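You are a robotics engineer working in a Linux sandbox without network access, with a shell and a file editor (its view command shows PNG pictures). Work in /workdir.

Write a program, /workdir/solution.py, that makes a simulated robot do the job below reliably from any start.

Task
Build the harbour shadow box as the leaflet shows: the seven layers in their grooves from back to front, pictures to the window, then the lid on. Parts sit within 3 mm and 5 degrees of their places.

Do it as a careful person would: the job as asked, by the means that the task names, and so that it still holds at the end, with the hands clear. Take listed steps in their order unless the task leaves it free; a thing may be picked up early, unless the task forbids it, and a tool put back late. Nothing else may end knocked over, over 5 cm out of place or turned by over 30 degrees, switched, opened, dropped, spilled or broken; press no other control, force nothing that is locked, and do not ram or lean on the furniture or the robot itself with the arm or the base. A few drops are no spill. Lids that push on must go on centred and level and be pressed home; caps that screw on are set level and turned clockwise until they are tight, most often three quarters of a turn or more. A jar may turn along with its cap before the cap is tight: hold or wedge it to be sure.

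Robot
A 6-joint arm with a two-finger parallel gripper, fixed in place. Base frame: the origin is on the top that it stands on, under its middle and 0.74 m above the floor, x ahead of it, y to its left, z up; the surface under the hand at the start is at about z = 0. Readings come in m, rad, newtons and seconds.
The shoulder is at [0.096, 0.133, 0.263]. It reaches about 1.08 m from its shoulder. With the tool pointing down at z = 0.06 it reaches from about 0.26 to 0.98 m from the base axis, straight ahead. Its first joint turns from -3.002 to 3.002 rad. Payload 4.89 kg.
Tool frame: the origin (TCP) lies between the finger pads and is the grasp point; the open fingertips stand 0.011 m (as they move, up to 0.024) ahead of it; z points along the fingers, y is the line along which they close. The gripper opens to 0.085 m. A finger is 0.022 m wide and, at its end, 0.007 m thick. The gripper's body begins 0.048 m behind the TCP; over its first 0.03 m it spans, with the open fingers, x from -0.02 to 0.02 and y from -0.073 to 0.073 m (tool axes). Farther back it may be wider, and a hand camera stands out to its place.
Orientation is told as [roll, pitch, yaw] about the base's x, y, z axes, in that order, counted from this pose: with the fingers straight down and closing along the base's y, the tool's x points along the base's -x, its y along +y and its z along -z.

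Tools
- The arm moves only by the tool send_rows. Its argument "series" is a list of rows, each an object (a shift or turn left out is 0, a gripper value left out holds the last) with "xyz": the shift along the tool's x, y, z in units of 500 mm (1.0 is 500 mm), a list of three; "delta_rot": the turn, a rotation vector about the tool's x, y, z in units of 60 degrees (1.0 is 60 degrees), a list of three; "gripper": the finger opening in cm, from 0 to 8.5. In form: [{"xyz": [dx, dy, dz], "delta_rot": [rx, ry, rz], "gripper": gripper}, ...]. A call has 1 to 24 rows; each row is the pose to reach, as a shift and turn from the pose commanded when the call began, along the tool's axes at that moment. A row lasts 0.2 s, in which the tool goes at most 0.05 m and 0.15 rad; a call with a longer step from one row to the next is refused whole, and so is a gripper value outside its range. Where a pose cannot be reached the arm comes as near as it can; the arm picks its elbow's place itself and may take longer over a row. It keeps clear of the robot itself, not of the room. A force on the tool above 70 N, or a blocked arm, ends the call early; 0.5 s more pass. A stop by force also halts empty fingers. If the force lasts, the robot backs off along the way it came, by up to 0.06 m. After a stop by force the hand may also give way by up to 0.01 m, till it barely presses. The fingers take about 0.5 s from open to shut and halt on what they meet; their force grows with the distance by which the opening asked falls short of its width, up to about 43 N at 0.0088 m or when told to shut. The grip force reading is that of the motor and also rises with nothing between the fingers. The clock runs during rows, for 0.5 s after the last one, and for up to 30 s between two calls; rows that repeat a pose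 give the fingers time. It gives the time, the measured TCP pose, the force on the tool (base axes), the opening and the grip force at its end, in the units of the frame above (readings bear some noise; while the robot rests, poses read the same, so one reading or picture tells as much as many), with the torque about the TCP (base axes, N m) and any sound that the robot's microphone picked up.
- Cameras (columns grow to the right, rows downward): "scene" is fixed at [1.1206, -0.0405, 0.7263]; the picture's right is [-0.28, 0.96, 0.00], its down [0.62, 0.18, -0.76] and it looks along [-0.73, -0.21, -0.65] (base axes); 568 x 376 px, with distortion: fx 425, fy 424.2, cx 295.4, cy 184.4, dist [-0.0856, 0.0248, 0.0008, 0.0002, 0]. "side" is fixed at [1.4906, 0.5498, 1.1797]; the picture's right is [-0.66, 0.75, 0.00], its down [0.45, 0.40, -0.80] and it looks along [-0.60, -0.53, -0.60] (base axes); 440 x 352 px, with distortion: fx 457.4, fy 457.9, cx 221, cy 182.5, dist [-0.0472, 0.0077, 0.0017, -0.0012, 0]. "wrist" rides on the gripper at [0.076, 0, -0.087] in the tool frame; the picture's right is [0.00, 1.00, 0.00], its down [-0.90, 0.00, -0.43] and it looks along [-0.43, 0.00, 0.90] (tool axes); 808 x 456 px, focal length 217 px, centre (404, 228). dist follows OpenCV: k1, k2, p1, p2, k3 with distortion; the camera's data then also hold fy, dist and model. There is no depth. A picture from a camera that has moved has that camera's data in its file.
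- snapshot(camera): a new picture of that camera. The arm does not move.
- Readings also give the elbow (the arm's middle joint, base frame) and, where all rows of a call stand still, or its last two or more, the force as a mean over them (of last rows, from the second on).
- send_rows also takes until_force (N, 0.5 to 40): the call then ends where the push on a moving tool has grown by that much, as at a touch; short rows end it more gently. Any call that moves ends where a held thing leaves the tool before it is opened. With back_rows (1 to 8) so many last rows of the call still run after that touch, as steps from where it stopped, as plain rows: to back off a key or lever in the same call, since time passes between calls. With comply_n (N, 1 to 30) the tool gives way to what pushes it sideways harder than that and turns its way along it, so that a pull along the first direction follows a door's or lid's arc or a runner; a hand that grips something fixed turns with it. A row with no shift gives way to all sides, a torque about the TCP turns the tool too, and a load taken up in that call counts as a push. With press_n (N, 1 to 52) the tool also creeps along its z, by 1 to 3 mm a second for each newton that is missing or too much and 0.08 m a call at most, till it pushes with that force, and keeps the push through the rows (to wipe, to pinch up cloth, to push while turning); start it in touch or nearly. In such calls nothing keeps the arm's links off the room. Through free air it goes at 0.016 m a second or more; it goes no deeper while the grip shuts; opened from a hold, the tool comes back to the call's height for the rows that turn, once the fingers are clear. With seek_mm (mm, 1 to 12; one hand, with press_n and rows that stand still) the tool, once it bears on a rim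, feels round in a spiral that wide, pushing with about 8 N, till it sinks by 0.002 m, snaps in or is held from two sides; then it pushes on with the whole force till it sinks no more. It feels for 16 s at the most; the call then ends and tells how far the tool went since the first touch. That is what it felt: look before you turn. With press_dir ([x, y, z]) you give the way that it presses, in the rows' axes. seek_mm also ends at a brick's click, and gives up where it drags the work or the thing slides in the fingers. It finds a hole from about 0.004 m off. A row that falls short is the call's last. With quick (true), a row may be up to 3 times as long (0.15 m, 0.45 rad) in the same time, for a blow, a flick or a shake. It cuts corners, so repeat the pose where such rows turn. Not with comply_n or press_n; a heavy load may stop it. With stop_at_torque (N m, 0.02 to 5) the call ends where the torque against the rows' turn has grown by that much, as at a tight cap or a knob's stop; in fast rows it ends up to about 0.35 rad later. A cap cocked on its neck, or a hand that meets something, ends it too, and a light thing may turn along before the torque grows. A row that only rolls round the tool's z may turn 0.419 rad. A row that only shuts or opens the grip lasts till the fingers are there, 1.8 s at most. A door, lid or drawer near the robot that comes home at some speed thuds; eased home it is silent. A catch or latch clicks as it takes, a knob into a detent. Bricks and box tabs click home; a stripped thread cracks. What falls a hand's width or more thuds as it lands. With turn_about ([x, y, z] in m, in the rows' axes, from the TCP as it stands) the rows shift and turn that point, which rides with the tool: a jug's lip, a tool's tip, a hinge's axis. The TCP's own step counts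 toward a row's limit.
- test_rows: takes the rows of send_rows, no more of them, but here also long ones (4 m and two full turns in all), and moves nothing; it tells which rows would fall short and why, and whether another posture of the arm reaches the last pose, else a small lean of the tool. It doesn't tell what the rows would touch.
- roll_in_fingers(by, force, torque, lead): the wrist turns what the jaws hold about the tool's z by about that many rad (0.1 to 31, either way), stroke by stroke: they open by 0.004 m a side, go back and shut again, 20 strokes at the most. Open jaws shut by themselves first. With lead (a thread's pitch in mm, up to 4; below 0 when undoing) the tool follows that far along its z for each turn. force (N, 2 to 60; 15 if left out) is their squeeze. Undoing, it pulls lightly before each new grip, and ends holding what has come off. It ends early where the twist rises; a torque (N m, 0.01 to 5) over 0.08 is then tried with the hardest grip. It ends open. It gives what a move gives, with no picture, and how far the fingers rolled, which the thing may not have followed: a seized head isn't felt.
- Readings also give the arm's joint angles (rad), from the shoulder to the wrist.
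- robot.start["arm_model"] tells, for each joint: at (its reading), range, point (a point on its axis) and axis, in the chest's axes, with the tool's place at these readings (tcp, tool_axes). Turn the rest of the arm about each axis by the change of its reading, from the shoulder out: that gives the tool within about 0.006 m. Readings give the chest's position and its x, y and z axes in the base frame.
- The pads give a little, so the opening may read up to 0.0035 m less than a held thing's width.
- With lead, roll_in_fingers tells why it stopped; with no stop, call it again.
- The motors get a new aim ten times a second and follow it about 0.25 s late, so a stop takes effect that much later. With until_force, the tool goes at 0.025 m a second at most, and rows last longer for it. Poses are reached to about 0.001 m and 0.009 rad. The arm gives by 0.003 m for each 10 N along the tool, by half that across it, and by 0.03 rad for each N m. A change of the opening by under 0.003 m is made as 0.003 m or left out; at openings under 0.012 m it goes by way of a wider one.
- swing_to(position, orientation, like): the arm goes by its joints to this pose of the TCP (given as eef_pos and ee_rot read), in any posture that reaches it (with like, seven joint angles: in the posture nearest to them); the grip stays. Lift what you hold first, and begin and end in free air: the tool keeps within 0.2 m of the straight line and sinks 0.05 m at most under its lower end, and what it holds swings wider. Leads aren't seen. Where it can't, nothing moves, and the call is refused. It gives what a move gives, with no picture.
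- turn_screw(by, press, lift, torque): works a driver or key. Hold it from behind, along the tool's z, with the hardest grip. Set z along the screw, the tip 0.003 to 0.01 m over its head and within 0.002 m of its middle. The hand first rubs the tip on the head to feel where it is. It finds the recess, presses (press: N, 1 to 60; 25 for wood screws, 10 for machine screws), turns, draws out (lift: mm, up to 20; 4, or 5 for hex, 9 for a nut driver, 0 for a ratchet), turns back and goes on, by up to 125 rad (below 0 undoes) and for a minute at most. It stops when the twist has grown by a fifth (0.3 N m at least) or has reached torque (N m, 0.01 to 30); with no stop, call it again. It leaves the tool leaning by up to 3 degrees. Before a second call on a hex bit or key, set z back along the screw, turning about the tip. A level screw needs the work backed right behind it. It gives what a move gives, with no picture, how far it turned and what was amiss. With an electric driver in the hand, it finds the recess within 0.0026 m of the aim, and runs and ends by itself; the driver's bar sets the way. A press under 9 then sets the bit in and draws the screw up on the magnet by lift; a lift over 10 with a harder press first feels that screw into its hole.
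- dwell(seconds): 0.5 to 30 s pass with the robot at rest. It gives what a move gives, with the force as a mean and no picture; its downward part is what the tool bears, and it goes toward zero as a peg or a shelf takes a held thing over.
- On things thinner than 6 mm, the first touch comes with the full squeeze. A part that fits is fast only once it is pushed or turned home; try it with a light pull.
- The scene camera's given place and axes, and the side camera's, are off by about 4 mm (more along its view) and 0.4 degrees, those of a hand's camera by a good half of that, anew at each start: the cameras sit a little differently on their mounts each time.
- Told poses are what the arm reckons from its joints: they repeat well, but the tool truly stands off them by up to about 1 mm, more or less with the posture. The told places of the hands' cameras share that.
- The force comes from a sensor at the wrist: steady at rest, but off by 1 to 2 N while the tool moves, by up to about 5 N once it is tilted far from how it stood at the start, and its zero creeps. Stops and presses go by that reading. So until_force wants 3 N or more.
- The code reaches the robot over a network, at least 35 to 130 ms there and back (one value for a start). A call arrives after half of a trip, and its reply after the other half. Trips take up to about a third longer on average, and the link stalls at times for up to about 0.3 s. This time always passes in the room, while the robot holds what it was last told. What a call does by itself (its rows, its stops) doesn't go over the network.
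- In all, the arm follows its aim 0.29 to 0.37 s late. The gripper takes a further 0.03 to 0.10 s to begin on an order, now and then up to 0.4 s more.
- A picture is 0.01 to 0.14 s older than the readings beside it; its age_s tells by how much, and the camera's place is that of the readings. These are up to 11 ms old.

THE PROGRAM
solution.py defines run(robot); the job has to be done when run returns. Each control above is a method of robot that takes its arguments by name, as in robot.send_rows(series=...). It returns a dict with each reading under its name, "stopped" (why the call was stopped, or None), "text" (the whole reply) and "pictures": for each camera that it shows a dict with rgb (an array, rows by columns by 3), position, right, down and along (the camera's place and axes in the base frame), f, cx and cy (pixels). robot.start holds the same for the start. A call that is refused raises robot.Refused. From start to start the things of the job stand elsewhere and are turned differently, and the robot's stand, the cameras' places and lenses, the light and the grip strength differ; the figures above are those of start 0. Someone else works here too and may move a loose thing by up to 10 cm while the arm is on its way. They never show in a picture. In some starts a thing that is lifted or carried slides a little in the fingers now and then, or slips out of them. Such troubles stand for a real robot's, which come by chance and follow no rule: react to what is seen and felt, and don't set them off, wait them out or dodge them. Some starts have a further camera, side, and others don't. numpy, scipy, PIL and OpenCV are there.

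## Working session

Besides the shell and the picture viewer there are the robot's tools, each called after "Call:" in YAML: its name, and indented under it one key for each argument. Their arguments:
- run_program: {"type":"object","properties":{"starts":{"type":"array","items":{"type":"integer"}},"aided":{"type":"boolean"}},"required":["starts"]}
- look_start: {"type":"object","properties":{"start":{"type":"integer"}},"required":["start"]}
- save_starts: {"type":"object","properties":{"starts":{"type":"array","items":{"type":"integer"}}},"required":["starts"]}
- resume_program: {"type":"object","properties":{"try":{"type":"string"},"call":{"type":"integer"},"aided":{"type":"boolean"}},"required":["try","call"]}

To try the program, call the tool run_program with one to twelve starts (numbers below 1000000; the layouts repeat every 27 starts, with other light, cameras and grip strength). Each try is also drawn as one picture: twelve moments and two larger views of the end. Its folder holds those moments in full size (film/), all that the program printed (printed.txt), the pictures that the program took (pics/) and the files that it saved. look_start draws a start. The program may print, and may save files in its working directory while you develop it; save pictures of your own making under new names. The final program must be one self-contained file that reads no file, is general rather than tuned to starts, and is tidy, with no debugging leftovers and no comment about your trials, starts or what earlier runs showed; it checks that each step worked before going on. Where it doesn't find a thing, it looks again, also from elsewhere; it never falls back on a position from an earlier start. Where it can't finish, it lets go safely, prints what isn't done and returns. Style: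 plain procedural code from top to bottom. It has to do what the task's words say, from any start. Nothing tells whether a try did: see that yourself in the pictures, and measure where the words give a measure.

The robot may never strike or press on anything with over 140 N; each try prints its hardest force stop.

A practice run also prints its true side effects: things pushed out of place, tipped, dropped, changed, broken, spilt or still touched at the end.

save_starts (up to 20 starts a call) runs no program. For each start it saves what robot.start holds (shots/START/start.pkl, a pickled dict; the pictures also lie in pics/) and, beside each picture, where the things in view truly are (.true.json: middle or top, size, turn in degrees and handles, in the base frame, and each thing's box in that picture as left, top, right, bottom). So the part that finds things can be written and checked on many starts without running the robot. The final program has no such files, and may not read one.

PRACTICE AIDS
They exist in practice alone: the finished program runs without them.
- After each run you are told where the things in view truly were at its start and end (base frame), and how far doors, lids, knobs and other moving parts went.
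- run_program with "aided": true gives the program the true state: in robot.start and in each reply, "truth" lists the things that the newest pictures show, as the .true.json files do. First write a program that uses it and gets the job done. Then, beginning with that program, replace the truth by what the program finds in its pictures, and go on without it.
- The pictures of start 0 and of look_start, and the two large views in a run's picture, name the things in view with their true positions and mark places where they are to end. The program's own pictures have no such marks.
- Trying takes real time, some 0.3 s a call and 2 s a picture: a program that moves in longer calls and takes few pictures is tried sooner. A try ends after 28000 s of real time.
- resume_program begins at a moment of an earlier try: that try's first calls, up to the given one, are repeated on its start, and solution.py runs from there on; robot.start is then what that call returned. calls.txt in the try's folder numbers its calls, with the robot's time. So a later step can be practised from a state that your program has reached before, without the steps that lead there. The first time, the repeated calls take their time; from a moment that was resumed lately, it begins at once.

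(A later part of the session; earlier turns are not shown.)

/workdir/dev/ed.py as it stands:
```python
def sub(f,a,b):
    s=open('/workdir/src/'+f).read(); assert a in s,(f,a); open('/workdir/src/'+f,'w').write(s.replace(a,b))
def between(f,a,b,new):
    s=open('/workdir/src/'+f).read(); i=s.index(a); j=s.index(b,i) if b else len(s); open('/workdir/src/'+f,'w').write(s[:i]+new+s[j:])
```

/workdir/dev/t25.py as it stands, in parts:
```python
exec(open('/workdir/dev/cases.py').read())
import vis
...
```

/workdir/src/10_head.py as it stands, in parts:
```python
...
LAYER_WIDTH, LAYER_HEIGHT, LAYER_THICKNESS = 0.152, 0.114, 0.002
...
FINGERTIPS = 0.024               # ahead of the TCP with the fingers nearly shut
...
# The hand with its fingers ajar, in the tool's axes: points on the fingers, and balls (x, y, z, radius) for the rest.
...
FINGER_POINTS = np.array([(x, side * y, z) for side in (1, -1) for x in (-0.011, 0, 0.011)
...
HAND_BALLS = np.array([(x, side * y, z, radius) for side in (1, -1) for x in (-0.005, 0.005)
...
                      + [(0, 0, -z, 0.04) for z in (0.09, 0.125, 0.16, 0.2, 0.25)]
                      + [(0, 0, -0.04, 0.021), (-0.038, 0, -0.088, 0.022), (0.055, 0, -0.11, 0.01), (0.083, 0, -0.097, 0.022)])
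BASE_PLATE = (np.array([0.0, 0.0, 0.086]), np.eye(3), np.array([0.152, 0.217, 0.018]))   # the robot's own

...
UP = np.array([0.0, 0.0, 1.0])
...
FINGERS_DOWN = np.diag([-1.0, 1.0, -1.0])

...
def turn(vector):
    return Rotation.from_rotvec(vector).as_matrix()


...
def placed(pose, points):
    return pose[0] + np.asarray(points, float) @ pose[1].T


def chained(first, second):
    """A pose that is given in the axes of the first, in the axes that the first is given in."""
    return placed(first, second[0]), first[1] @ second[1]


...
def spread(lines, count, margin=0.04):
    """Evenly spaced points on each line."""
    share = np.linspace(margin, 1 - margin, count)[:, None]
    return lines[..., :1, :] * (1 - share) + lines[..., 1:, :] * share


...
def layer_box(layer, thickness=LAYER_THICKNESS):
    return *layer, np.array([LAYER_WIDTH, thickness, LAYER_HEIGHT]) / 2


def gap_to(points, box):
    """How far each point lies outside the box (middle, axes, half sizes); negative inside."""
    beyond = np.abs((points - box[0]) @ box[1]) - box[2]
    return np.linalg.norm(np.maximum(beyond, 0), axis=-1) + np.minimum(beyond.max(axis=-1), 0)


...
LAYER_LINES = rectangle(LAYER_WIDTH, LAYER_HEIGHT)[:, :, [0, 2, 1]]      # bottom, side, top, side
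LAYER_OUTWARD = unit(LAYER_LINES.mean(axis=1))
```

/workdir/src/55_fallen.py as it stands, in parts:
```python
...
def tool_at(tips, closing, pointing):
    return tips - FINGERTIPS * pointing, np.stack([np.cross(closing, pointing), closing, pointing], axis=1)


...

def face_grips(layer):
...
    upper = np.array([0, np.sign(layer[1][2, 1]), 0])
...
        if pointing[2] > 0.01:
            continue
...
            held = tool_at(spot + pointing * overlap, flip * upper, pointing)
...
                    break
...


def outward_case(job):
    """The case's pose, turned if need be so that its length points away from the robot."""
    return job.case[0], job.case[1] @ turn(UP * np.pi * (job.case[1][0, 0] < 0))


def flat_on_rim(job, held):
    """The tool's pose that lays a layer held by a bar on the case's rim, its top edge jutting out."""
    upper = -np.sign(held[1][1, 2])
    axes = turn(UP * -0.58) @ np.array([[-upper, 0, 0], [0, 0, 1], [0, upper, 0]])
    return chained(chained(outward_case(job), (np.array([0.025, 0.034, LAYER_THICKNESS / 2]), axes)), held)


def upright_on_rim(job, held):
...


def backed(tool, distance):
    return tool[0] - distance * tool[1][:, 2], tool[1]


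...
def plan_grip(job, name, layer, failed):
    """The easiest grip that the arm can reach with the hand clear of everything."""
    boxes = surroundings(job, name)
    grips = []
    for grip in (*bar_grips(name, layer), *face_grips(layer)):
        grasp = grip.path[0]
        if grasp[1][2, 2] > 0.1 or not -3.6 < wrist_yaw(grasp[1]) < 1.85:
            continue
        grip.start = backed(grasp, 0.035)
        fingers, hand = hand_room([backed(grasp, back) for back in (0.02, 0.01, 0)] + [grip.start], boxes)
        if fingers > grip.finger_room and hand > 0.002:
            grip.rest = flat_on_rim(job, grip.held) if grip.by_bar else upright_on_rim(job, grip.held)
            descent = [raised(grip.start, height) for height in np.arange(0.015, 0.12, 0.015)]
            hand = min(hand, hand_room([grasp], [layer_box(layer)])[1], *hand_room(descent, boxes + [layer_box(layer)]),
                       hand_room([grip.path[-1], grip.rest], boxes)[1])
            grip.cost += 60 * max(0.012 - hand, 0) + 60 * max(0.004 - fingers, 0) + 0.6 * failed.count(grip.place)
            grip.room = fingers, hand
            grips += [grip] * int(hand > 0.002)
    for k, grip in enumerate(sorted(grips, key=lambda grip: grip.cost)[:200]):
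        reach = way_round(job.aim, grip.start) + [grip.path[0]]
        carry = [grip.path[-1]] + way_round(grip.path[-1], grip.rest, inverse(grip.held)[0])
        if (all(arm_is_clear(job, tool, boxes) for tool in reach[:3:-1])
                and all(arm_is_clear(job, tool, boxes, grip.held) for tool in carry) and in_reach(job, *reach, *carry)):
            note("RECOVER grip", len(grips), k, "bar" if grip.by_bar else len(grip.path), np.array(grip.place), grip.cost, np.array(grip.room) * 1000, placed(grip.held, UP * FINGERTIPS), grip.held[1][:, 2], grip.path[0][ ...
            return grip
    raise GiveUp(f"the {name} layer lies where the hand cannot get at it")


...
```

```bash
cd /workdir; python3 - <<'E'
import sys; sys.path.insert(0,'/workdir/dev')
from ed import *
f='55_fallen.py'
between('10_head.py','AJAR = 0.02','BASE_PLATE = ','''AJAR = 0.024
FINGER_POINTS = np.array([(x, side * y, z) for side in (1, -1) for x in (-0.011, 0, 0.011)
                          for y, z in ((0.004, 0.024), (0.012, 0.024), (0.019, 0.024), (0.02, 0.018),
                                       (0.004, 0.012), (0.012, 0.012), (0.021, 0.012), (0.023, 0.004))])
HAND_BALLS = np.array([(x, side * y, z, radius) for side in (1, -1) for x in (-0.005, 0.005)
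                       for y, z, radius in ((0.033, -0.012, 0.012), (0.042, -0.036, 0.014), (0.052, -0.062, 0.016))]
                      + [(0, 0, -z, 0.04) for z in (0.09, 0.125, 0.16, 0.2, 0.25)]
                      + [(0, 0, -0.04, 0.021), (-0.038, 0, -0.088, 0.022), (0.055, 0, -0.11, 0.01), (0.083, 0, -0.097, 0.022)])
''')
between(f,'def face_grips','def outward_case','''def face_grips(layer):
    """Grips on the faces at the top edge or a side edge. Where the hand has no room along the layer, it comes at
    a tilt, and on the path its lower finger raises the layer about a hinge edge until it lies along the fingers."""
    upper = np.array([0, np.sign(layer[1][2, 1]), 0])
    middles = LAYER_LINES.mean(axis=1)
    lowest = placed(layer, middles)[:, 2].argmin()
    pad = np.array([(x, 0, FINGERTIPS - back) for x in (-0.011, 0, 0.011) for back in np.arange(0, 0.03, 0.001)])
    for edge, slant, overlap, flip in product((1, 2, 3), np.radians(np.arange(-60, 61, 15)), (0.013, 0.008), (1, -1)):
        hinge = lowest if abs(layer[1][2, 1]) < 0.9 else (edge + 2) % 4
        pointing = turn(upper * slant) @ -LAYER_OUTWARD[edge]
        if pointing[2] > 0.01:
            continue
        for spot in spread(LAYER_LINES[edge], 9, 0.14):
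            held = tool_at(spot + pointing * overlap, flip * upper, pointing)
            covered = placed(held, pad)
            spans = (covered[gap_to(covered, layer_box(ORIGIN)) < 0] - spot) @ LAYER_OUTWARD[hinge]
            for tilt in np.radians(np.arange(0, 51 if hinge != edge else 1, 10)):
                axis = np.cross(upper, LAYER_OUTWARD[hinge]) * tilt
                low, high = np.tan(tilt) * np.array([spans.min(), spans.max()])
                if high - low > AJAR - 0.007:
                    break
                steps = ((0, low - 0.003), (0.1, 0.9 * low), (0.5, low / 2), (1, 0)) if tilt else ((0, 0.001 - AJAR / 2),)
                path = [chained(layer, (middles[hinge] + turn(axis * share) @ (spot - middles[hinge])
                                        + turn(axis) @ (held[0] - spot + upper * (aside + AJAR / 2 - 0.001)), turn(axis) @ held[1]))
                        for share, aside in steps]
                yield SimpleNamespace(by_bar=False, held=held, path=path, finger_room=0.001, place=edge,
                                      cost=1.5 * (edge != 2) + 0.3 * (tilt > 0) + 1.2 * tilt + 0.6 * abs(slant)
                                      + 0.3 * (overlap < 0.01) + 4 * np.linalg.norm(spot - middles[edge]) + 0.1 * (held[1][0, 0] > 0))


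''')
sub('10_head.py','FINGERS_DOWN = ','ORIGIN = np.zeros(3), np.eye(3)\nFINGERS_DOWN = ')
sub(f,'''its top edge jutting out toward the robot."""''','''its top edge jutting out."""''')
sub(f,'turn(UP * 0.52)','turn(UP * -0.58)')
sub(f,'np.array([-0.025, 0.032, LAYER_THICKNESS / 2])','np.array([0.025, 0.034, LAYER_THICKNESS / 2])')
between(f,'def upright_on_rim','def backed','''def upright_on_rim(job, held):
    """The tool's pose that stands a layer held by its faces across the case's rim."""
    backward = held[1][0, 2] > 0 if abs(held[1][0, 2]) > 0.6 else held[1][1, 1] < 0
    return chained(chained(outward_case(job), (UP * LAYER_HEIGHT / 2, turn(UP * (0.95 + np.pi * backward)))), held)


''')
E
python3 dev/t25.py | sed 's/RECOVER grip//; s/np.float64//g' | cut -c1-150; dev/build.sh dev/x5.py
```

```text
15_start0 sun 125     192 44 4 1 2.697 [6.02 7.83] [ 0.07  0.   -0.04] [-0.87  0.   -0.5 ] [-0.87 -0.21 -0.45] -0.255
15_start0 cloud 43     246 0 bar [0.07 0.01] 1.112 [18.63 17.26] [ 0.07 -0.    0.01] [ 0.   -0.96 -0.28] [ 0.   -0.45 -0.89] 1.571
15_start1 sun 105     250 0 1 2 0.0 [12.19 14.44] [0.   0.   0.04] [ 0.  0. -1.] [ 0.02 -0.26 -0.97] 0.07
15_start1 cloud 43     253 0 bar [0.07 0.01] 1.112 [18.03 17.26] [ 0.07 -0.    0.01] [ 0.   -0.96 -0.28] [ 0.   -0.45 -0.89] 1.571
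15_start2 sun 105     222 0 1 2 0.219 [15.98 15.81] [0.06 0.   0.04] [ 0.  0. -1.] [ 0.01 -0.26 -0.97] 0.052
15_start2 cloud 115     1763 0 1 2 0.0 [22.11 24.91] [0.   0.   0.04] [ 0.  0. -1.] [-0.14  0.4  -0.91] -2.793
15_start3 sun 38     819 0 1 2 0.321 [42.35 23.26] [-0.04  0.    0.04] [ 0.26  0.   -0.97] [ 0.26  0.76 -0.59] -0.128
15_start3 cloud 137     195 0 bar [0.07 0.01] 1.056 [14.72 12.65] [0.07 0.   0.01] [ 0.    0.99 -0.14] [-0.    0.57 -0.82] -1.571
15_start4 sun 29     658 0 1 2 0.321 [42.15 23.06] [-0.04  0.    0.04] [ 0.26  0.   -0.97] [ 0.26  0.84 -0.47] -0.155
15_start4 cloud 43     225 0 bar [0.07 0.01] 1.091 [16.32 11.41] [ 0.07 -0.    0.01] [ 0.   -0.99 -0.14] [ 0.   -0.57 -0.82] 1.571
15_start5 sun 125     190 34 4 1 2.617 [6.02 9.15] [ 0.07  0.   -0.04] [-0.87  0.   -0.5 ] [-0.87 -0.21 -0.45] -0.255
15_start5 cloud 43     272 0 bar [0.07 0.01] 1.112 [18.23 17.26] [ 0.07 -0.    0.01] [ 0.   -0.96 -0.28] [ 0.   -0.45 -0.89] 1.571
15_start6 sun 180     33 2 4 1 3.281 [ 4.17 11.15] [0.07 0.   0.02] [-1.  0.  0.] [-0.64  0.01 -0.77] 1.553
15_start6 cloud 103     1195 0 1 2 0.109 [ 4.04 15.4 ] [0.03 0.   0.04] [ 0.  0. -1.] [-0.08  0.21 -0.97] -2.758
15_start7 sun 180     37 1 4 3 3.229 [ 4.57 12.37] [-0.07  0.    0.02] [1. 0. 0.] [ 0.64  0.   -0.77] 1.571
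15_start7 cloud 0     82 0 bar [0.07 0.01] 1.356 [ 4.06 13.75] [0.07 0.   0.01] [ 0.   -0.99  0.14] [ 0.   -0.14 -0.99] 1.588
15_start8 sun 180     31 2 4 1 3.281 [ 4.57 11.15] [0.07 0.   0.02] [-1.  0.  0.] [-0.64  0.   -0.77] 1.571
15_start8 cloud 180     28 0 bar [0.07 0.01] 1.093 [11.   11.38] [0.07 0.   0.01] [0.   0.99 0.14] [-0.    0.14 -0.99] -1.571
15_start9 sun 180     31 2 4 1 3.281 [ 4.57 11.15] [0.07 0.   0.02] [-1.  0.  0.] [-0.64  0.   -0.77] 1.571
15_start9 cloud 0     27 0 bar [0.07 0.01] 1.112 [ 9.44 14.13] [ 0.07 -0.    0.01] [ 0.   -0.96  0.28] [ 0.   -0.28 -0.96] 1.571
_start123 sun 10     283 0 4 2 1.515 [14.67 10.24] [-0.05  0.    0.05] [ 0.71  0.   -0.71] [ 0.34  0.87 -0.35] 0.019
_start124 whale 192     46 0 bar [0.07 0.03] 1.112 [ 4.27 17.26] [0.07 0.   0.03] [0.   0.96 0.28] [ 0.    0.07 -1.  ] 1.571
_start125 kelp 0     170 0 bar [0.07 0.03] 1.288 [ 1.06 17.26] [ 0.07 -0.    0.03] [ 0.   -0.96 -0.28] [ 0.    0.28 -0.96] 1.571
_start127 cliff 180     48 0 bar [0.07 0.03] 1.112 [11.   17.26] [0.07 0.   0.03] [0.   0.96 0.28] [ 0.    0.28 -0.96] -1.571
_start131 kelp 0     153 0 bar [0.07 0.03] 1.288 [ 1.06 17.26] [ 0.07 -0.    0.03] [ 0.   -0.96 -0.28] [ 0.    0.28 -0.96] 1.571
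2.1751954555511475
1405 solution.py
```

```bash
cd /workdir; ls; ls src dev runs; wc -l src/*.py; cat dev/build.sh; cat src/10_head.py src/20_pictures.py
```

```text
dev
pics
runs
shots
solution.py
src
src_v1
start0
v
dev:
build.sh
cal.pkl
cal0.pkl
cases.py
devnote.py
e1.py
e2.py
e3.py
e4.py
e5.py
ed.py
lib.py
m1.py
odd.py
off.py
quiet.py
rep.py
t1.py
t10.py
t11.py
t12.py
t2.py
t20.py
t21.py
t22.py
t23.py
t24.py
t25.py
t26.py
t3.py
t4.py
t5.py
t6.py
t7.py
t8.py
t9.py
vis.py
x1.py
x2.py
x3.py
x4.py
x5.py

runs:
003_start0
004_start0
005_start2
006_start2
007_start2
008_start1
008_start13
008_start21
008_start3
008_start34
008_start42
008_start5
008_start7
009_start100
009_start101
009_start102
010_start103
010_start110
011_start110
012_start111
012_start112
012_start113
012_start114
012_start115
012_start116
012_start117
012_start118
012_start119
012_start120
012_start121
012_start122
013_start119
014_start123
014_start124
014_start125
014_start126
014_start127
014_start128
014_start129
014_start130
014_start131
014_start132
015_start0
015_start1
015_start2
015_start3
015_start4
015_start5
015_start6
015_start7
015_start8
015_start9
016_start0
017_start0
018_start0
019_start0

src:
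10_head.py
20_pictures.py
30_arm.py
40_finding.py
45_fallen_finding.py
50_layers.py
55_fallen.py
60_lid.py
90_run.py
  162 src/10_head.py
  292 src/20_pictures.py
   97 src/30_arm.py
  205 src/40_finding.py
   24 src/45_fallen_finding.py
  136 src/50_layers.py
  221 src/55_fallen.py
  108 src/60_lid.py
   28 src/90_run.py
 1273 total
#!/bin/bash
cd /workdir
cat src/*.py dev/devnote.py $1 > solution.py
python3 -m py_compile solution.py && wc -l solution.py
rm -rf __pycache__
"""Builds the harbour shadow box: seven layers into their grooves, back to front, then the lid.

Lengths are in metres, angles in radians. A pose is a pair (position, axes as columns).
A layer's axes are: along its width, out of its picture, up. The case's are: along its
length, out of its window, up, from the middle of its rim. The lid's start at its top face.
"""
from itertools import product
from math import cos, sin
from types import SimpleNamespace

import cv2
import numpy as np
from scipy.optimize import least_squares, linear_sum_assignment
from scipy.spatial.transform import Rotation

# The layers in the leaflet's order, each with its paint as a share of the case's wood (R, G, B).
PAINTS = {
    "sun": (0.74, 0.73, 0.57),
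    "cloud": (0.90, 0.99, 1.18),
    "cliff": (0.51, 0.55, 0.70),
    "boat": (0.28, 0.61, 0.74),
    "whale": (0.28, 0.46, 0.86),
    "surf": (0.41, 0.38, 0.76),
    "kelp": (0.33, 0.63, 0.54),
}
# Where a frame's bar has an opening beside it that takes a finger: the bar's middle (along the width, up).
SIDE_BARS = ((0.0705, 0.028), (-0.0705, 0.028))
TOP_BAR = ((-0.006, 0.0495),)
BARS = {"sun": (), "cloud": ((0.0705, 0.0105), (-0.0705, 0.0075)) + TOP_BAR, "cliff": SIDE_BARS[:1] + TOP_BAR}
BARE_BACK = (0.51, 0.50, 0.50)

LAYER_WIDTH, LAYER_HEIGHT, LAYER_THICKNESS = 0.152, 0.114, 0.002
CASE_LENGTH, CASE_DEPTH, CASE_HEIGHT = 0.1772, 0.1110, 0.138
OPENING_LENGTH, OPENING_DEPTH = 0.1532, 0.0952
GROOVE_PITCH = 0.013
SEATED_TOP = -0.008              # a seated layer's top edge, from the rim
LID_TOP, LID_PLUG = 0.012, 0.006  # from the lid's underside
KNOB_HEIGHT = 0.024
MAT_THICKNESS = 0.009

FINGERTIPS = 0.024               # ahead of the TCP with the fingers nearly shut
GRIP_DEPTH = 0.019               # of the fingertips below a layer's top edge
CAMERA_IN_TOOL = np.array([0.076, 0.0, -0.087])
HAND_IN_PICTURE = np.array([(340, 240), (315, 290), (260, 298), (85, 456),
                            (723, 456), (548, 298), (493, 290), (468, 240)])
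# The hand with its fingers ajar, in the tool's axes: points on the fingers, and balls (x, y, z, radius) for the rest.
AJAR = 0.024
FINGER_POINTS = np.array([(x, side * y, z) for side in (1, -1) for x in (-0.011, 0, 0.011)
                          for y, z in ((0.004, 0.024), (0.012, 0.024), (0.019, 0.024), (0.02, 0.018),
                                       (0.004, 0.012), (0.012, 0.012), (0.021, 0.012), (0.023, 0.004))])
HAND_BALLS = np.array([(x, side * y, z, radius) for side in (1, -1) for x in (-0.005, 0.005)
                       for y, z, radius in ((0.033, -0.012, 0.012), (0.042, -0.036, 0.014), (0.052, -0.062, 0.016))]
                      + [(0, 0, -z, 0.04) for z in (0.09, 0.125, 0.16, 0.2, 0.25)]
                      + [(0, 0, -0.04, 0.021), (-0.038, 0, -0.088, 0.022), (0.055, 0, -0.11, 0.01), (0.083, 0, -0.097, 0.022)])
BASE_PLATE = (np.array([0.0, 0.0, 0.086]), np.eye(3), np.array([0.152, 0.217, 0.018]))   # the robot's own

CLEAR_HEIGHT = 0.21              # of the TCP, with empty fingers above everything on the mat
LOOK_HEIGHT = 0.33
TURNING_HEIGHT = 0.26            # of a held layer's middle, at which it can be turned any way
ELBOW_LIMIT = -0.06              # its least x
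ENTRY_SWING = 0.26               # a layer's yaw as it dips into the opening
LID_LEANS = (0.44, 0.55, 0.65)   # of the tool, so that the wrist keeps off the robot's own base

UP = np.array([0.0, 0.0, 1.0])
ORIGIN = np.zeros(3), np.eye(3)
FINGERS_DOWN = np.diag([-1.0, 1.0, -1.0])


class GiveUp(Exception):
    """The job cannot be taken any further."""


# ---------------------------------------------------------------- geometry

def turn(vector):
    return Rotation.from_rotvec(vector).as_matrix()


def turn_between(start, end):
    return Rotation.from_matrix(end @ start.T).as_rotvec()


def unit(vector):
    return vector / np.maximum(np.linalg.norm(vector, axis=-1, keepdims=True), 1e-12)


def yaw_of(axes):
    return np.arctan2(axes[1, 0], axes[0, 0])


def placed(pose, points):
    return pose[0] + np.asarray(points, float) @ pose[1].T


def chained(first, second):
    """A pose that is given in the axes of the first, in the axes that the first is given in."""
    return placed(first, second[0]), first[1] @ second[1]


def inverse(pose):
    return -pose[0] @ pose[1], pose[1].T


def raised(pose, height):
    return pose[0] + UP * height, pose[1]


def at_height(pose, height):
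    return raised(pose, height - pose[0][2])


def tool_axes(yaw, lean=0.0):
    return turn(UP * yaw) @ turn([0, lean, 0]) @ FINGERS_DOWN


def nudged(pose, change):
    """The pose shifted along and turned about its own axes."""
    return pose[0] + pose[1] @ change[:3], pose[1] @ turn(change[3:6])


def rectangle(length, depth):
    """The four sides of a level rectangle, as pairs of ends."""
    corners = np.array([[-1, -1, 0], [1, -1, 0], [1, 1, 0], [-1, 1, 0]]) * [length / 2, depth / 2, 0]
    return np.stack([corners, np.roll(corners, -1, axis=0)], axis=1)


def spread(lines, count, margin=0.04):
    """Evenly spaced points on each line."""
    share = np.linspace(margin, 1 - margin, count)[:, None]
    return lines[..., :1, :] * (1 - share) + lines[..., 1:, :] * share


def case_box(case):
    return case[0] - UP * CASE_HEIGHT / 2, case[1], np.array([CASE_LENGTH, CASE_DEPTH, CASE_HEIGHT]) / 2


def layer_box(layer, thickness=LAYER_THICKNESS):
    return *layer, np.array([LAYER_WIDTH, thickness, LAYER_HEIGHT]) / 2


def gap_to(points, box):
    """How far each point lies outside the box (middle, axes, half sizes); negative inside."""
    beyond = np.abs((points - box[0]) @ box[1]) - box[2]
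    return np.linalg.norm(np.maximum(beyond, 0), axis=-1) + np.minimum(beyond.max(axis=-1), 0)


def hidden(eye, points, box):
    """Whether the box (middle, axes, half sizes) lies between the eye and each point."""
    middle, axes, half = box
    start = (eye - middle) @ axes
    step = (points - eye) @ axes + 1e-9
    low, high = (-half - start) / step, (half - start) / step
    enter, leave = np.minimum(low, high).max(-1), np.maximum(low, high).min(-1)
    return (enter < leave) & (enter < 0.98) & (leave > 0)


RIM_LINES = np.concatenate([rectangle(CASE_LENGTH, CASE_DEPTH), rectangle(OPENING_LENGTH, OPENING_DEPTH)])
LID_LINES = rectangle(CASE_LENGTH, CASE_DEPTH)
LAYER_LINES = rectangle(LAYER_WIDTH, LAYER_HEIGHT)[:, :, [0, 2, 1]]      # bottom, side, top, side
LAYER_OUTWARD = unit(LAYER_LINES.mean(axis=1))


# ---------------------------------------------------------------- pictures

def slopes_of(image):
    """The products xx, xy and yy of the image's slopes, summed over its colours."""
    soft = cv2.GaussianBlur(image.astype(np.float32), (0, 0), 0.7)
    across = cv2.Sobel(soft, cv2.CV_32F, 1, 0, scale=1 / 8)
    down = cv2.Sobel(soft, cv2.CV_32F, 0, 1, scale=1 / 8)
    return np.dstack([(across * across).sum(2), (across * down).sum(2), (down * down).sum(2)])


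def make_view(picture, on_hand, mount):
    """A picture with its camera's pose, its slopes and the part of it that the hand leaves free."""
    rgb = np.ascontiguousarray(picture["rgb"], np.uint8)
    free = np.ones(rgb.shape[:2], np.uint8)
    if on_hand:
        cv2.fillPoly(free, [HAND_IN_PICTURE.astype(np.int32)], 0)
    free[:2] = free[-2:] = free[:, :2] = free[:, -2:] = 0
    told = np.array(picture["position"], float), np.stack([picture[k] for k in ("right", "down", "along")], axis=1)
    return SimpleNamespace(rgb=rgb, slopes=slopes_of(rgb), free=free, told=told,
                           pose=nudged(told, mount) if on_hand else told,
                           focal=np.array([picture["f"], picture.get("fy", picture["f"])]),
                           centre=np.array([picture["cx"], picture["cy"]]) - 0.5, dist=picture.get("dist"))


def news_in(view, earlier):
    """The view with only those edges that an earlier picture from the same place lacks."""
    gain = np.median(view.rgb[::8, ::8] / (earlier[::8, ::8] + 0.5), axis=(0, 1))
    change = slopes_of(view.rgb - gain * earlier)
    new = cv2.blur(change[..., ::2].sum(2) - 0.5 * view.slopes[..., ::2].sum(2), (3, 3)) > 0
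    return SimpleNamespace(**{**vars(view), "slopes": view.slopes * new[..., None]})


def project(view, points, pose=None):
    eye, axes = pose or view.pose
    local = (points - eye) @ axes
    flat = local[..., :2] / np.maximum(local[..., 2:], 1e-4)
    if view.dist is not None:
        k1, k2, p1, p2, k3 = view.dist
        x, y = np.moveaxis(np.clip(flat, -1.2, 1.2), -1, 0)
        r2 = x * x + y * y
        gain = 1 + r2 * (k1 + r2 * (k2 + r2 * k3))
        flat = np.stack([x * gain + 2 * p1 * x * y + p2 * (r2 + 2 * x * x),
                         y * gain + 2 * p2 * x * y + p1 * (r2 + 2 * y * y)], axis=-1)
    return view.centre + view.focal * flat


def read(image, pixels):
    """The image's values at any array of pixel places; zero outside it."""
    flat = np.clip(pixels.reshape(-1, 2), -9, 9999).astype(np.float32)
    padded = np.pad(flat, ((0, 512 - len(flat) % 512), (0, 0))).reshape(-1, 512, 2)
    values = cv2.remap(image, padded, None, cv2.INTER_LINEAR).astype(np.float32)
    return values.reshape((-1,) + image.shape[2:])[:len(flat)].reshape(pixels.shape[:-1] + image.shape[2:])


def in_sight(view, points, boxes=()):
    seen = read(view.free, project(view, points)) > 0
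    for box in boxes:
        seen &= ~hidden(view.pose[0], points, box)
    return seen


def slope_along(slopes, x, y):
    return np.sqrt(np.maximum(slopes[..., 0] * x * x + 2 * slopes[..., 1] * x * y + slopes[..., 2] * y * y, 0))


def edge_strength(slopes, along):
    """From 0 to 1: how clearly an edge runs in this direction of the picture."""
    x, y = along[..., 0], along[..., 1]
    contrast = slope_along(slopes, y, -x) - 1.5 * slope_along(slopes, x, y)
    contrast = np.maximum(contrast - 1, 0)
    return contrast / (contrast + 8)


def plane_grid(middle, half_size, height, cell):
    steps = np.arange(-half_size, half_size, cell)
    x, y = np.meshgrid(middle[0] + steps, middle[1] + steps)
    return np.stack([x, y, np.full_like(x, height)], axis=-1)


def is_green(colours):
    red, green, blue = np.moveaxis(colours, -1, 0)
    return (green > 1.1 * red + 4) & (blue > red) & (green > 0.93 * blue) & (green < 1.35 * blue)


def is_blue(colours):
    red, green, blue = np.moveaxis(colours, -1, 0)
    return (blue > 1.3 * red + 5) & (blue > 1.3 * green + 5)


def sweep_plane(views, middle, half_size, height, lines, count, boxes=()):
    """Level poses at this height at which the views agree best on edges along the given lines."""
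    cell = 0.002
    grid = plane_grid(middle, half_size, height, cell).astype(np.float32)
    maps = []
    for view in views:
        pixels = project(view, grid).astype(np.float32)
        seen = in_sight(view, grid, boxes) & (unit(view.pose[0] - grid)[..., 2] > 0.5)
        slopes = read(cv2.GaussianBlur(view.slopes, (0, 0), 0.8), pixels[seen])
        maps.append((seen, slopes, np.gradient(pixels, axis=1)[seen], np.gradient(pixels, axis=0)[seen]))
    votes = sum(seen.astype(np.float32) for seen, *_ in maps)
    crosswise = (np.abs(lines[:, 0, 1] - lines[:, 1, 1]) > 1e-6).astype(int)
    reach = int(np.linalg.norm(lines, axis=-1).max() / cell) + 2
    best, best_angle = np.zeros_like(votes), np.zeros_like(votes)
    for first in np.radians(np.arange(0, 90, 1.5)):
        angles = float(first), float(first) + np.pi / 2
        strengths = np.zeros((2,) + votes.shape, np.float32)
        for strength, angle in zip(strengths, angles):
            for seen, slopes, per_x, per_y in maps:
                strength[seen] += np.sqrt(edge_strength(slopes, unit(per_x * cos(angle) + per_y * sin(angle))))
        strengths = (strengths / (votes + 0.3)) ** 2 * (votes > 1)
        for k, angle in enumerate(angles):
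            score = 0
            for across in set(crosswise):
                spots = spread(lines[crosswise == across], 120, 0).reshape(-1, 3) @ turn(UP * angle).T
                kernel = np.zeros((2 * reach + 1, 2 * reach + 1), np.float32)
                np.add.at(kernel, tuple(np.rint(spots[:, 1::-1].T / cell).astype(int) + reach), 1 / (120 * len(lines)))
                score = score + cv2.filter2D(strengths[k ^ across], -1, kernel, borderType=cv2.BORDER_CONSTANT)
            best_angle[score > best] = angle
            best = np.maximum(best, score)
    found = []
    for _ in range(count):
        at = np.unravel_index(best.argmax(), best.shape)
        pose = grid[at].astype(float), turn(UP * best_angle[at])
        found.append(pose)
        near = np.abs(placed(inverse(pose), grid))
        best[(near[..., 0] < 0.04) & (near[..., 1] < 0.008)] = 0
    return found


def outline_score(views, lines, boxes=()):
    """From 0 to 1, for each set of lines: how well the views show edges along them."""
    points = spread(lines, 12)
    total = count = 0
    for view in views:
        pixels, seen = project(view, points), in_sight(view, points, boxes)
        slopes = read(cv2.GaussianBlur(view.slopes, (0, 0), 1.5), pixels)
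        total = total + (edge_strength(slopes, unit(pixels[..., -1:, :] - pixels[..., :1, :])) * seen).sum(axis=(-1, -2))
        count = count + seen.sum(axis=(-1, -2))
    return total / np.maximum(count, 40)


def find_edge_points(view, lines, twins, reach, boxes):
    """For points along each line, the pixel nearby at which the picture has that edge.

    A twin is a second edge that runs beside its line, like the two borders of a layer's cut face.
    """
    points = spread(lines, 24)
    pixels, beside = project(view, points), project(view, spread(twins, 24))
    along = np.broadcast_to(unit(pixels[:, -1:] - pixels[:, :1]), pixels.shape)
    normal = along[..., ::-1] * [1, -1]
    offsets = np.arange(-reach, reach + 0.01, 0.25)
    probes = offsets[:, None] * normal[:, :, None]
    seen = in_sight(view, points, boxes)
    strength = sum(weight * edge_strength(read(view.slopes, at[:, :, None] + probes), along[:, :, None])
                   for weight, at in ((0.6, pixels), (0.4, beside))) * seen[..., None]
    shared = cv2.blur(strength.transpose(1, 0, 2).reshape(24, -1), (1, 7)).reshape(24, len(lines), -1)
    strength = np.sqrt(strength * shared.transpose(1, 0, 2)) * (1 - 0.25 * (offsets / reach) ** 2)
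    peak = np.clip(strength.argmax(-1), 1, len(offsets) - 2)
    before, top, after = (np.take_along_axis(strength, peak[..., None] + k, -1)[..., 0] for k in (-1, 0, 1))
    good = (top > 0.12) & (top >= before) & (top >= after)
    shift = offsets[peak] + 0.125 * (after - before) / np.maximum(2 * top - before - after, 1e-6)
    return np.nonzero(good)[0], (pixels + shift[..., None] * normal)[good], seen.sum()


def line_misses(view, lines, index, pixels, pose=None):
    ends = project(view, lines, pose)[index]
    return ((pixels - ends[:, 0]) * unit(ends[:, 1] - ends[:, 0])[:, ::-1] * [1, -1]).sum(-1)


def fit_pose(views, pose, model, slack, reaches, boxes=()):
    """Fits a thing's edges to the views. Gives its pose and the share of its edges that was seen there.

    model(pose, eye) gives the lines and their twins in the thing's own axes; slack is how far
    each of the six coordinates is expected to be off.
    """
    slack = np.asarray(slack, float)
    change = np.zeros(6)
    for reach in reaches:
        now = nudged(pose, change * slack)
        shapes = [model(now, view.pose[0]) for view in views]
        found = [find_edge_points(view, placed(now, lines), placed(now, twins), reach, boxes)
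                 for view, (lines, twins) in zip(views, shapes)]

        def misses(change):
            trial = nudged(pose, change * slack)
            return np.concatenate([line_misses(view, placed(trial, lines), index, pixels)
                                   for view, (lines, _), (index, pixels, _) in zip(views, shapes, found)] + [change])

        fit = least_squares(misses, change, loss="cauchy", f_scale=max(0.4, reach / 5), max_nfev=15)
        change = fit.x
    return nudged(pose, change * slack), (np.abs(fit.fun[:-6]) < 0.8).sum() / max(sum(f[2] for f in found), 30)


def rim_model(pose, eye):
    return RIM_LINES, RIM_LINES


def lid_model(pose, eye):
    """The lid's outline as seen from the eye, and the border of its top face."""
    shows = ((placed(inverse(pose), eye) - LID_LINES[:, 0]) * LID_LINES.mean(axis=1)).sum(-1) > 0
    return LID_LINES - shows[:, None, None] * UP * (LID_TOP - LID_PLUG), LID_LINES


def layer_model(pose, eye):
    """A layer's outline as seen from the eye, and the inner border of those cut faces that show."""
    local = (eye - pose[0]) @ pose[1]
    near = np.array([0, np.copysign(LAYER_THICKNESS / 2, local[1]), 0])
    shows = ((local - LAYER_LINES[:, 0]) * LAYER_OUTWARD).sum(-1) > 0
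    return LAYER_LINES + np.where(shows, -1, 1)[:, None, None] * near, LAYER_LINES + near


def standing_model(pose, eye):
    """As layer_model, without the foot that a stand hides."""
    foot = [-1, -1, 0.025 - LAYER_HEIGHT / 2]
    return tuple(np.maximum(lines[1:], foot) for lines in layer_model(pose, eye))


def best_shift(view, lines, axes):
    """The small shift within a plane that lays the lines best over the view's edges."""
    shifts = plane_grid((0, 0), 0.012, 0.0, 0.0007).reshape(-1, 3) @ axes.T
    pixels = project(view, spread(lines, 16) + shifts[:, None, None])
    along = unit(pixels[:, :, -1:] - pixels[:, :, :1])
    strength = edge_strength(read(view.slopes, pixels), along) * read(view.free, pixels)
    return shifts[strength.sum(axis=(1, 2)).argmax()]


def calibrate(views, case):
    """Fits the hand camera's error on its mount together with the case's pose."""
    slack = np.array([0.003] * 3 + [0.005] * 3 + [0.01, 0.01, 0.01, 1e-6, 1e-6, 0.05])
    change = np.zeros(12)
    for reach in (3, 2.5, 1.5, 1.5):
        found = []
        for view in views:
            lines = placed(nudged(case, (change * slack)[6:]), RIM_LINES)
            if reach > 2:
                lines = lines + best_shift(view, lines, case[1])
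            found.append(find_edge_points(view, lines, lines, reach, ()))

        def misses(change):
            mount, shift = np.split(change * slack, 2)
            lines = placed(nudged(case, shift), RIM_LINES)
            return np.concatenate([line_misses(view, lines, index, pixels, nudged(view.told, mount))
                                   for view, (index, pixels, _) in zip(views, found)] + [change])

        fit = least_squares(misses, change, loss="soft_l1", f_scale=reach / 4, max_nfev=40)
        change = fit.x
        for view in views:
            view.pose = nudged(view.told, (change * slack)[:6])
    share = (np.abs(fit.fun[:-12]) < 0.8).sum() / max(sum(f[2] for f in found), 30)
    return (change * slack)[:6], nudged(case, (change * slack)[6:]), share


def colours_at(views, points, boxes=()):
    return np.concatenate([read(view.rgb, project(view, points))[in_sight(view, points, boxes)] for view in views])


def stripe_end(view, inner, outer, normal):
    """Where a layer's top edge, seen edge on, ends on the way from inner to outer."""
    points = spread(np.array([inner, outer]), 200, 0)
    pixels = project(view, points)
    width = project(view, points + normal * LAYER_THICKNESS) - pixels
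    aside = width / 2 + 1.8 * unit(width)
    tries = [[read(view.rgb, pixels + slip * unit(width) + k * aside) for k in (0, -1, 1)]
             for slip in np.arange(-2, 2.1, 0.5)]
    contrasts = [np.minimum(*np.linalg.norm(own - np.array(sides), axis=2))[:110].mean() for own, *sides in tries]
    if max(contrasts) < 8:
        return None
    own = tries[np.argmax(contrasts)][0]
    end = 40
    for _ in range(5):
        paint = np.median(own[max(end - 60, 0):end - 8], axis=0)
        gain = np.clip(own @ paint / (paint @ paint), 0.88, 1.15)
        unlike = np.linalg.norm(own - gain[:, None] * paint, axis=1) / (8 + 0.06 * np.linalg.norm(paint))
        end = max(int(np.cumsum(np.maximum(1 - unlike, -1)).argmax()), 20)
    return points[end] if 20 < end < 195 else None


def measure_held(view, layer):
    """How far a held layer lies from this pose along its width and height; None where its ends don't show."""
    eye = placed(inverse(layer), view.pose[0])
    near = np.copysign(LAYER_WIDTH / 2, eye[0])
    corners, across = [], []
    for x, inside in ((near, 0.024), (-near, 0.032)):
        inner, outer = placed(layer, [[x - d * np.sign(x), 0, LAYER_HEIGHT / 2] for d in (inside, -0.012)])
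        end = stripe_end(view, inner, outer, layer[1][:, 1])
        if end is None:
            return None
        ray = (end - view.pose[0]) @ layer[1]
        corners.append([x - eye[0], LAYER_HEIGHT / 2 - eye[2]])
        across.append([ray[2], -ray[0]])
    along, up = np.linalg.solve(across, -(np.array(across) * corners).sum(1))
    return np.array([along, 0, up])
```

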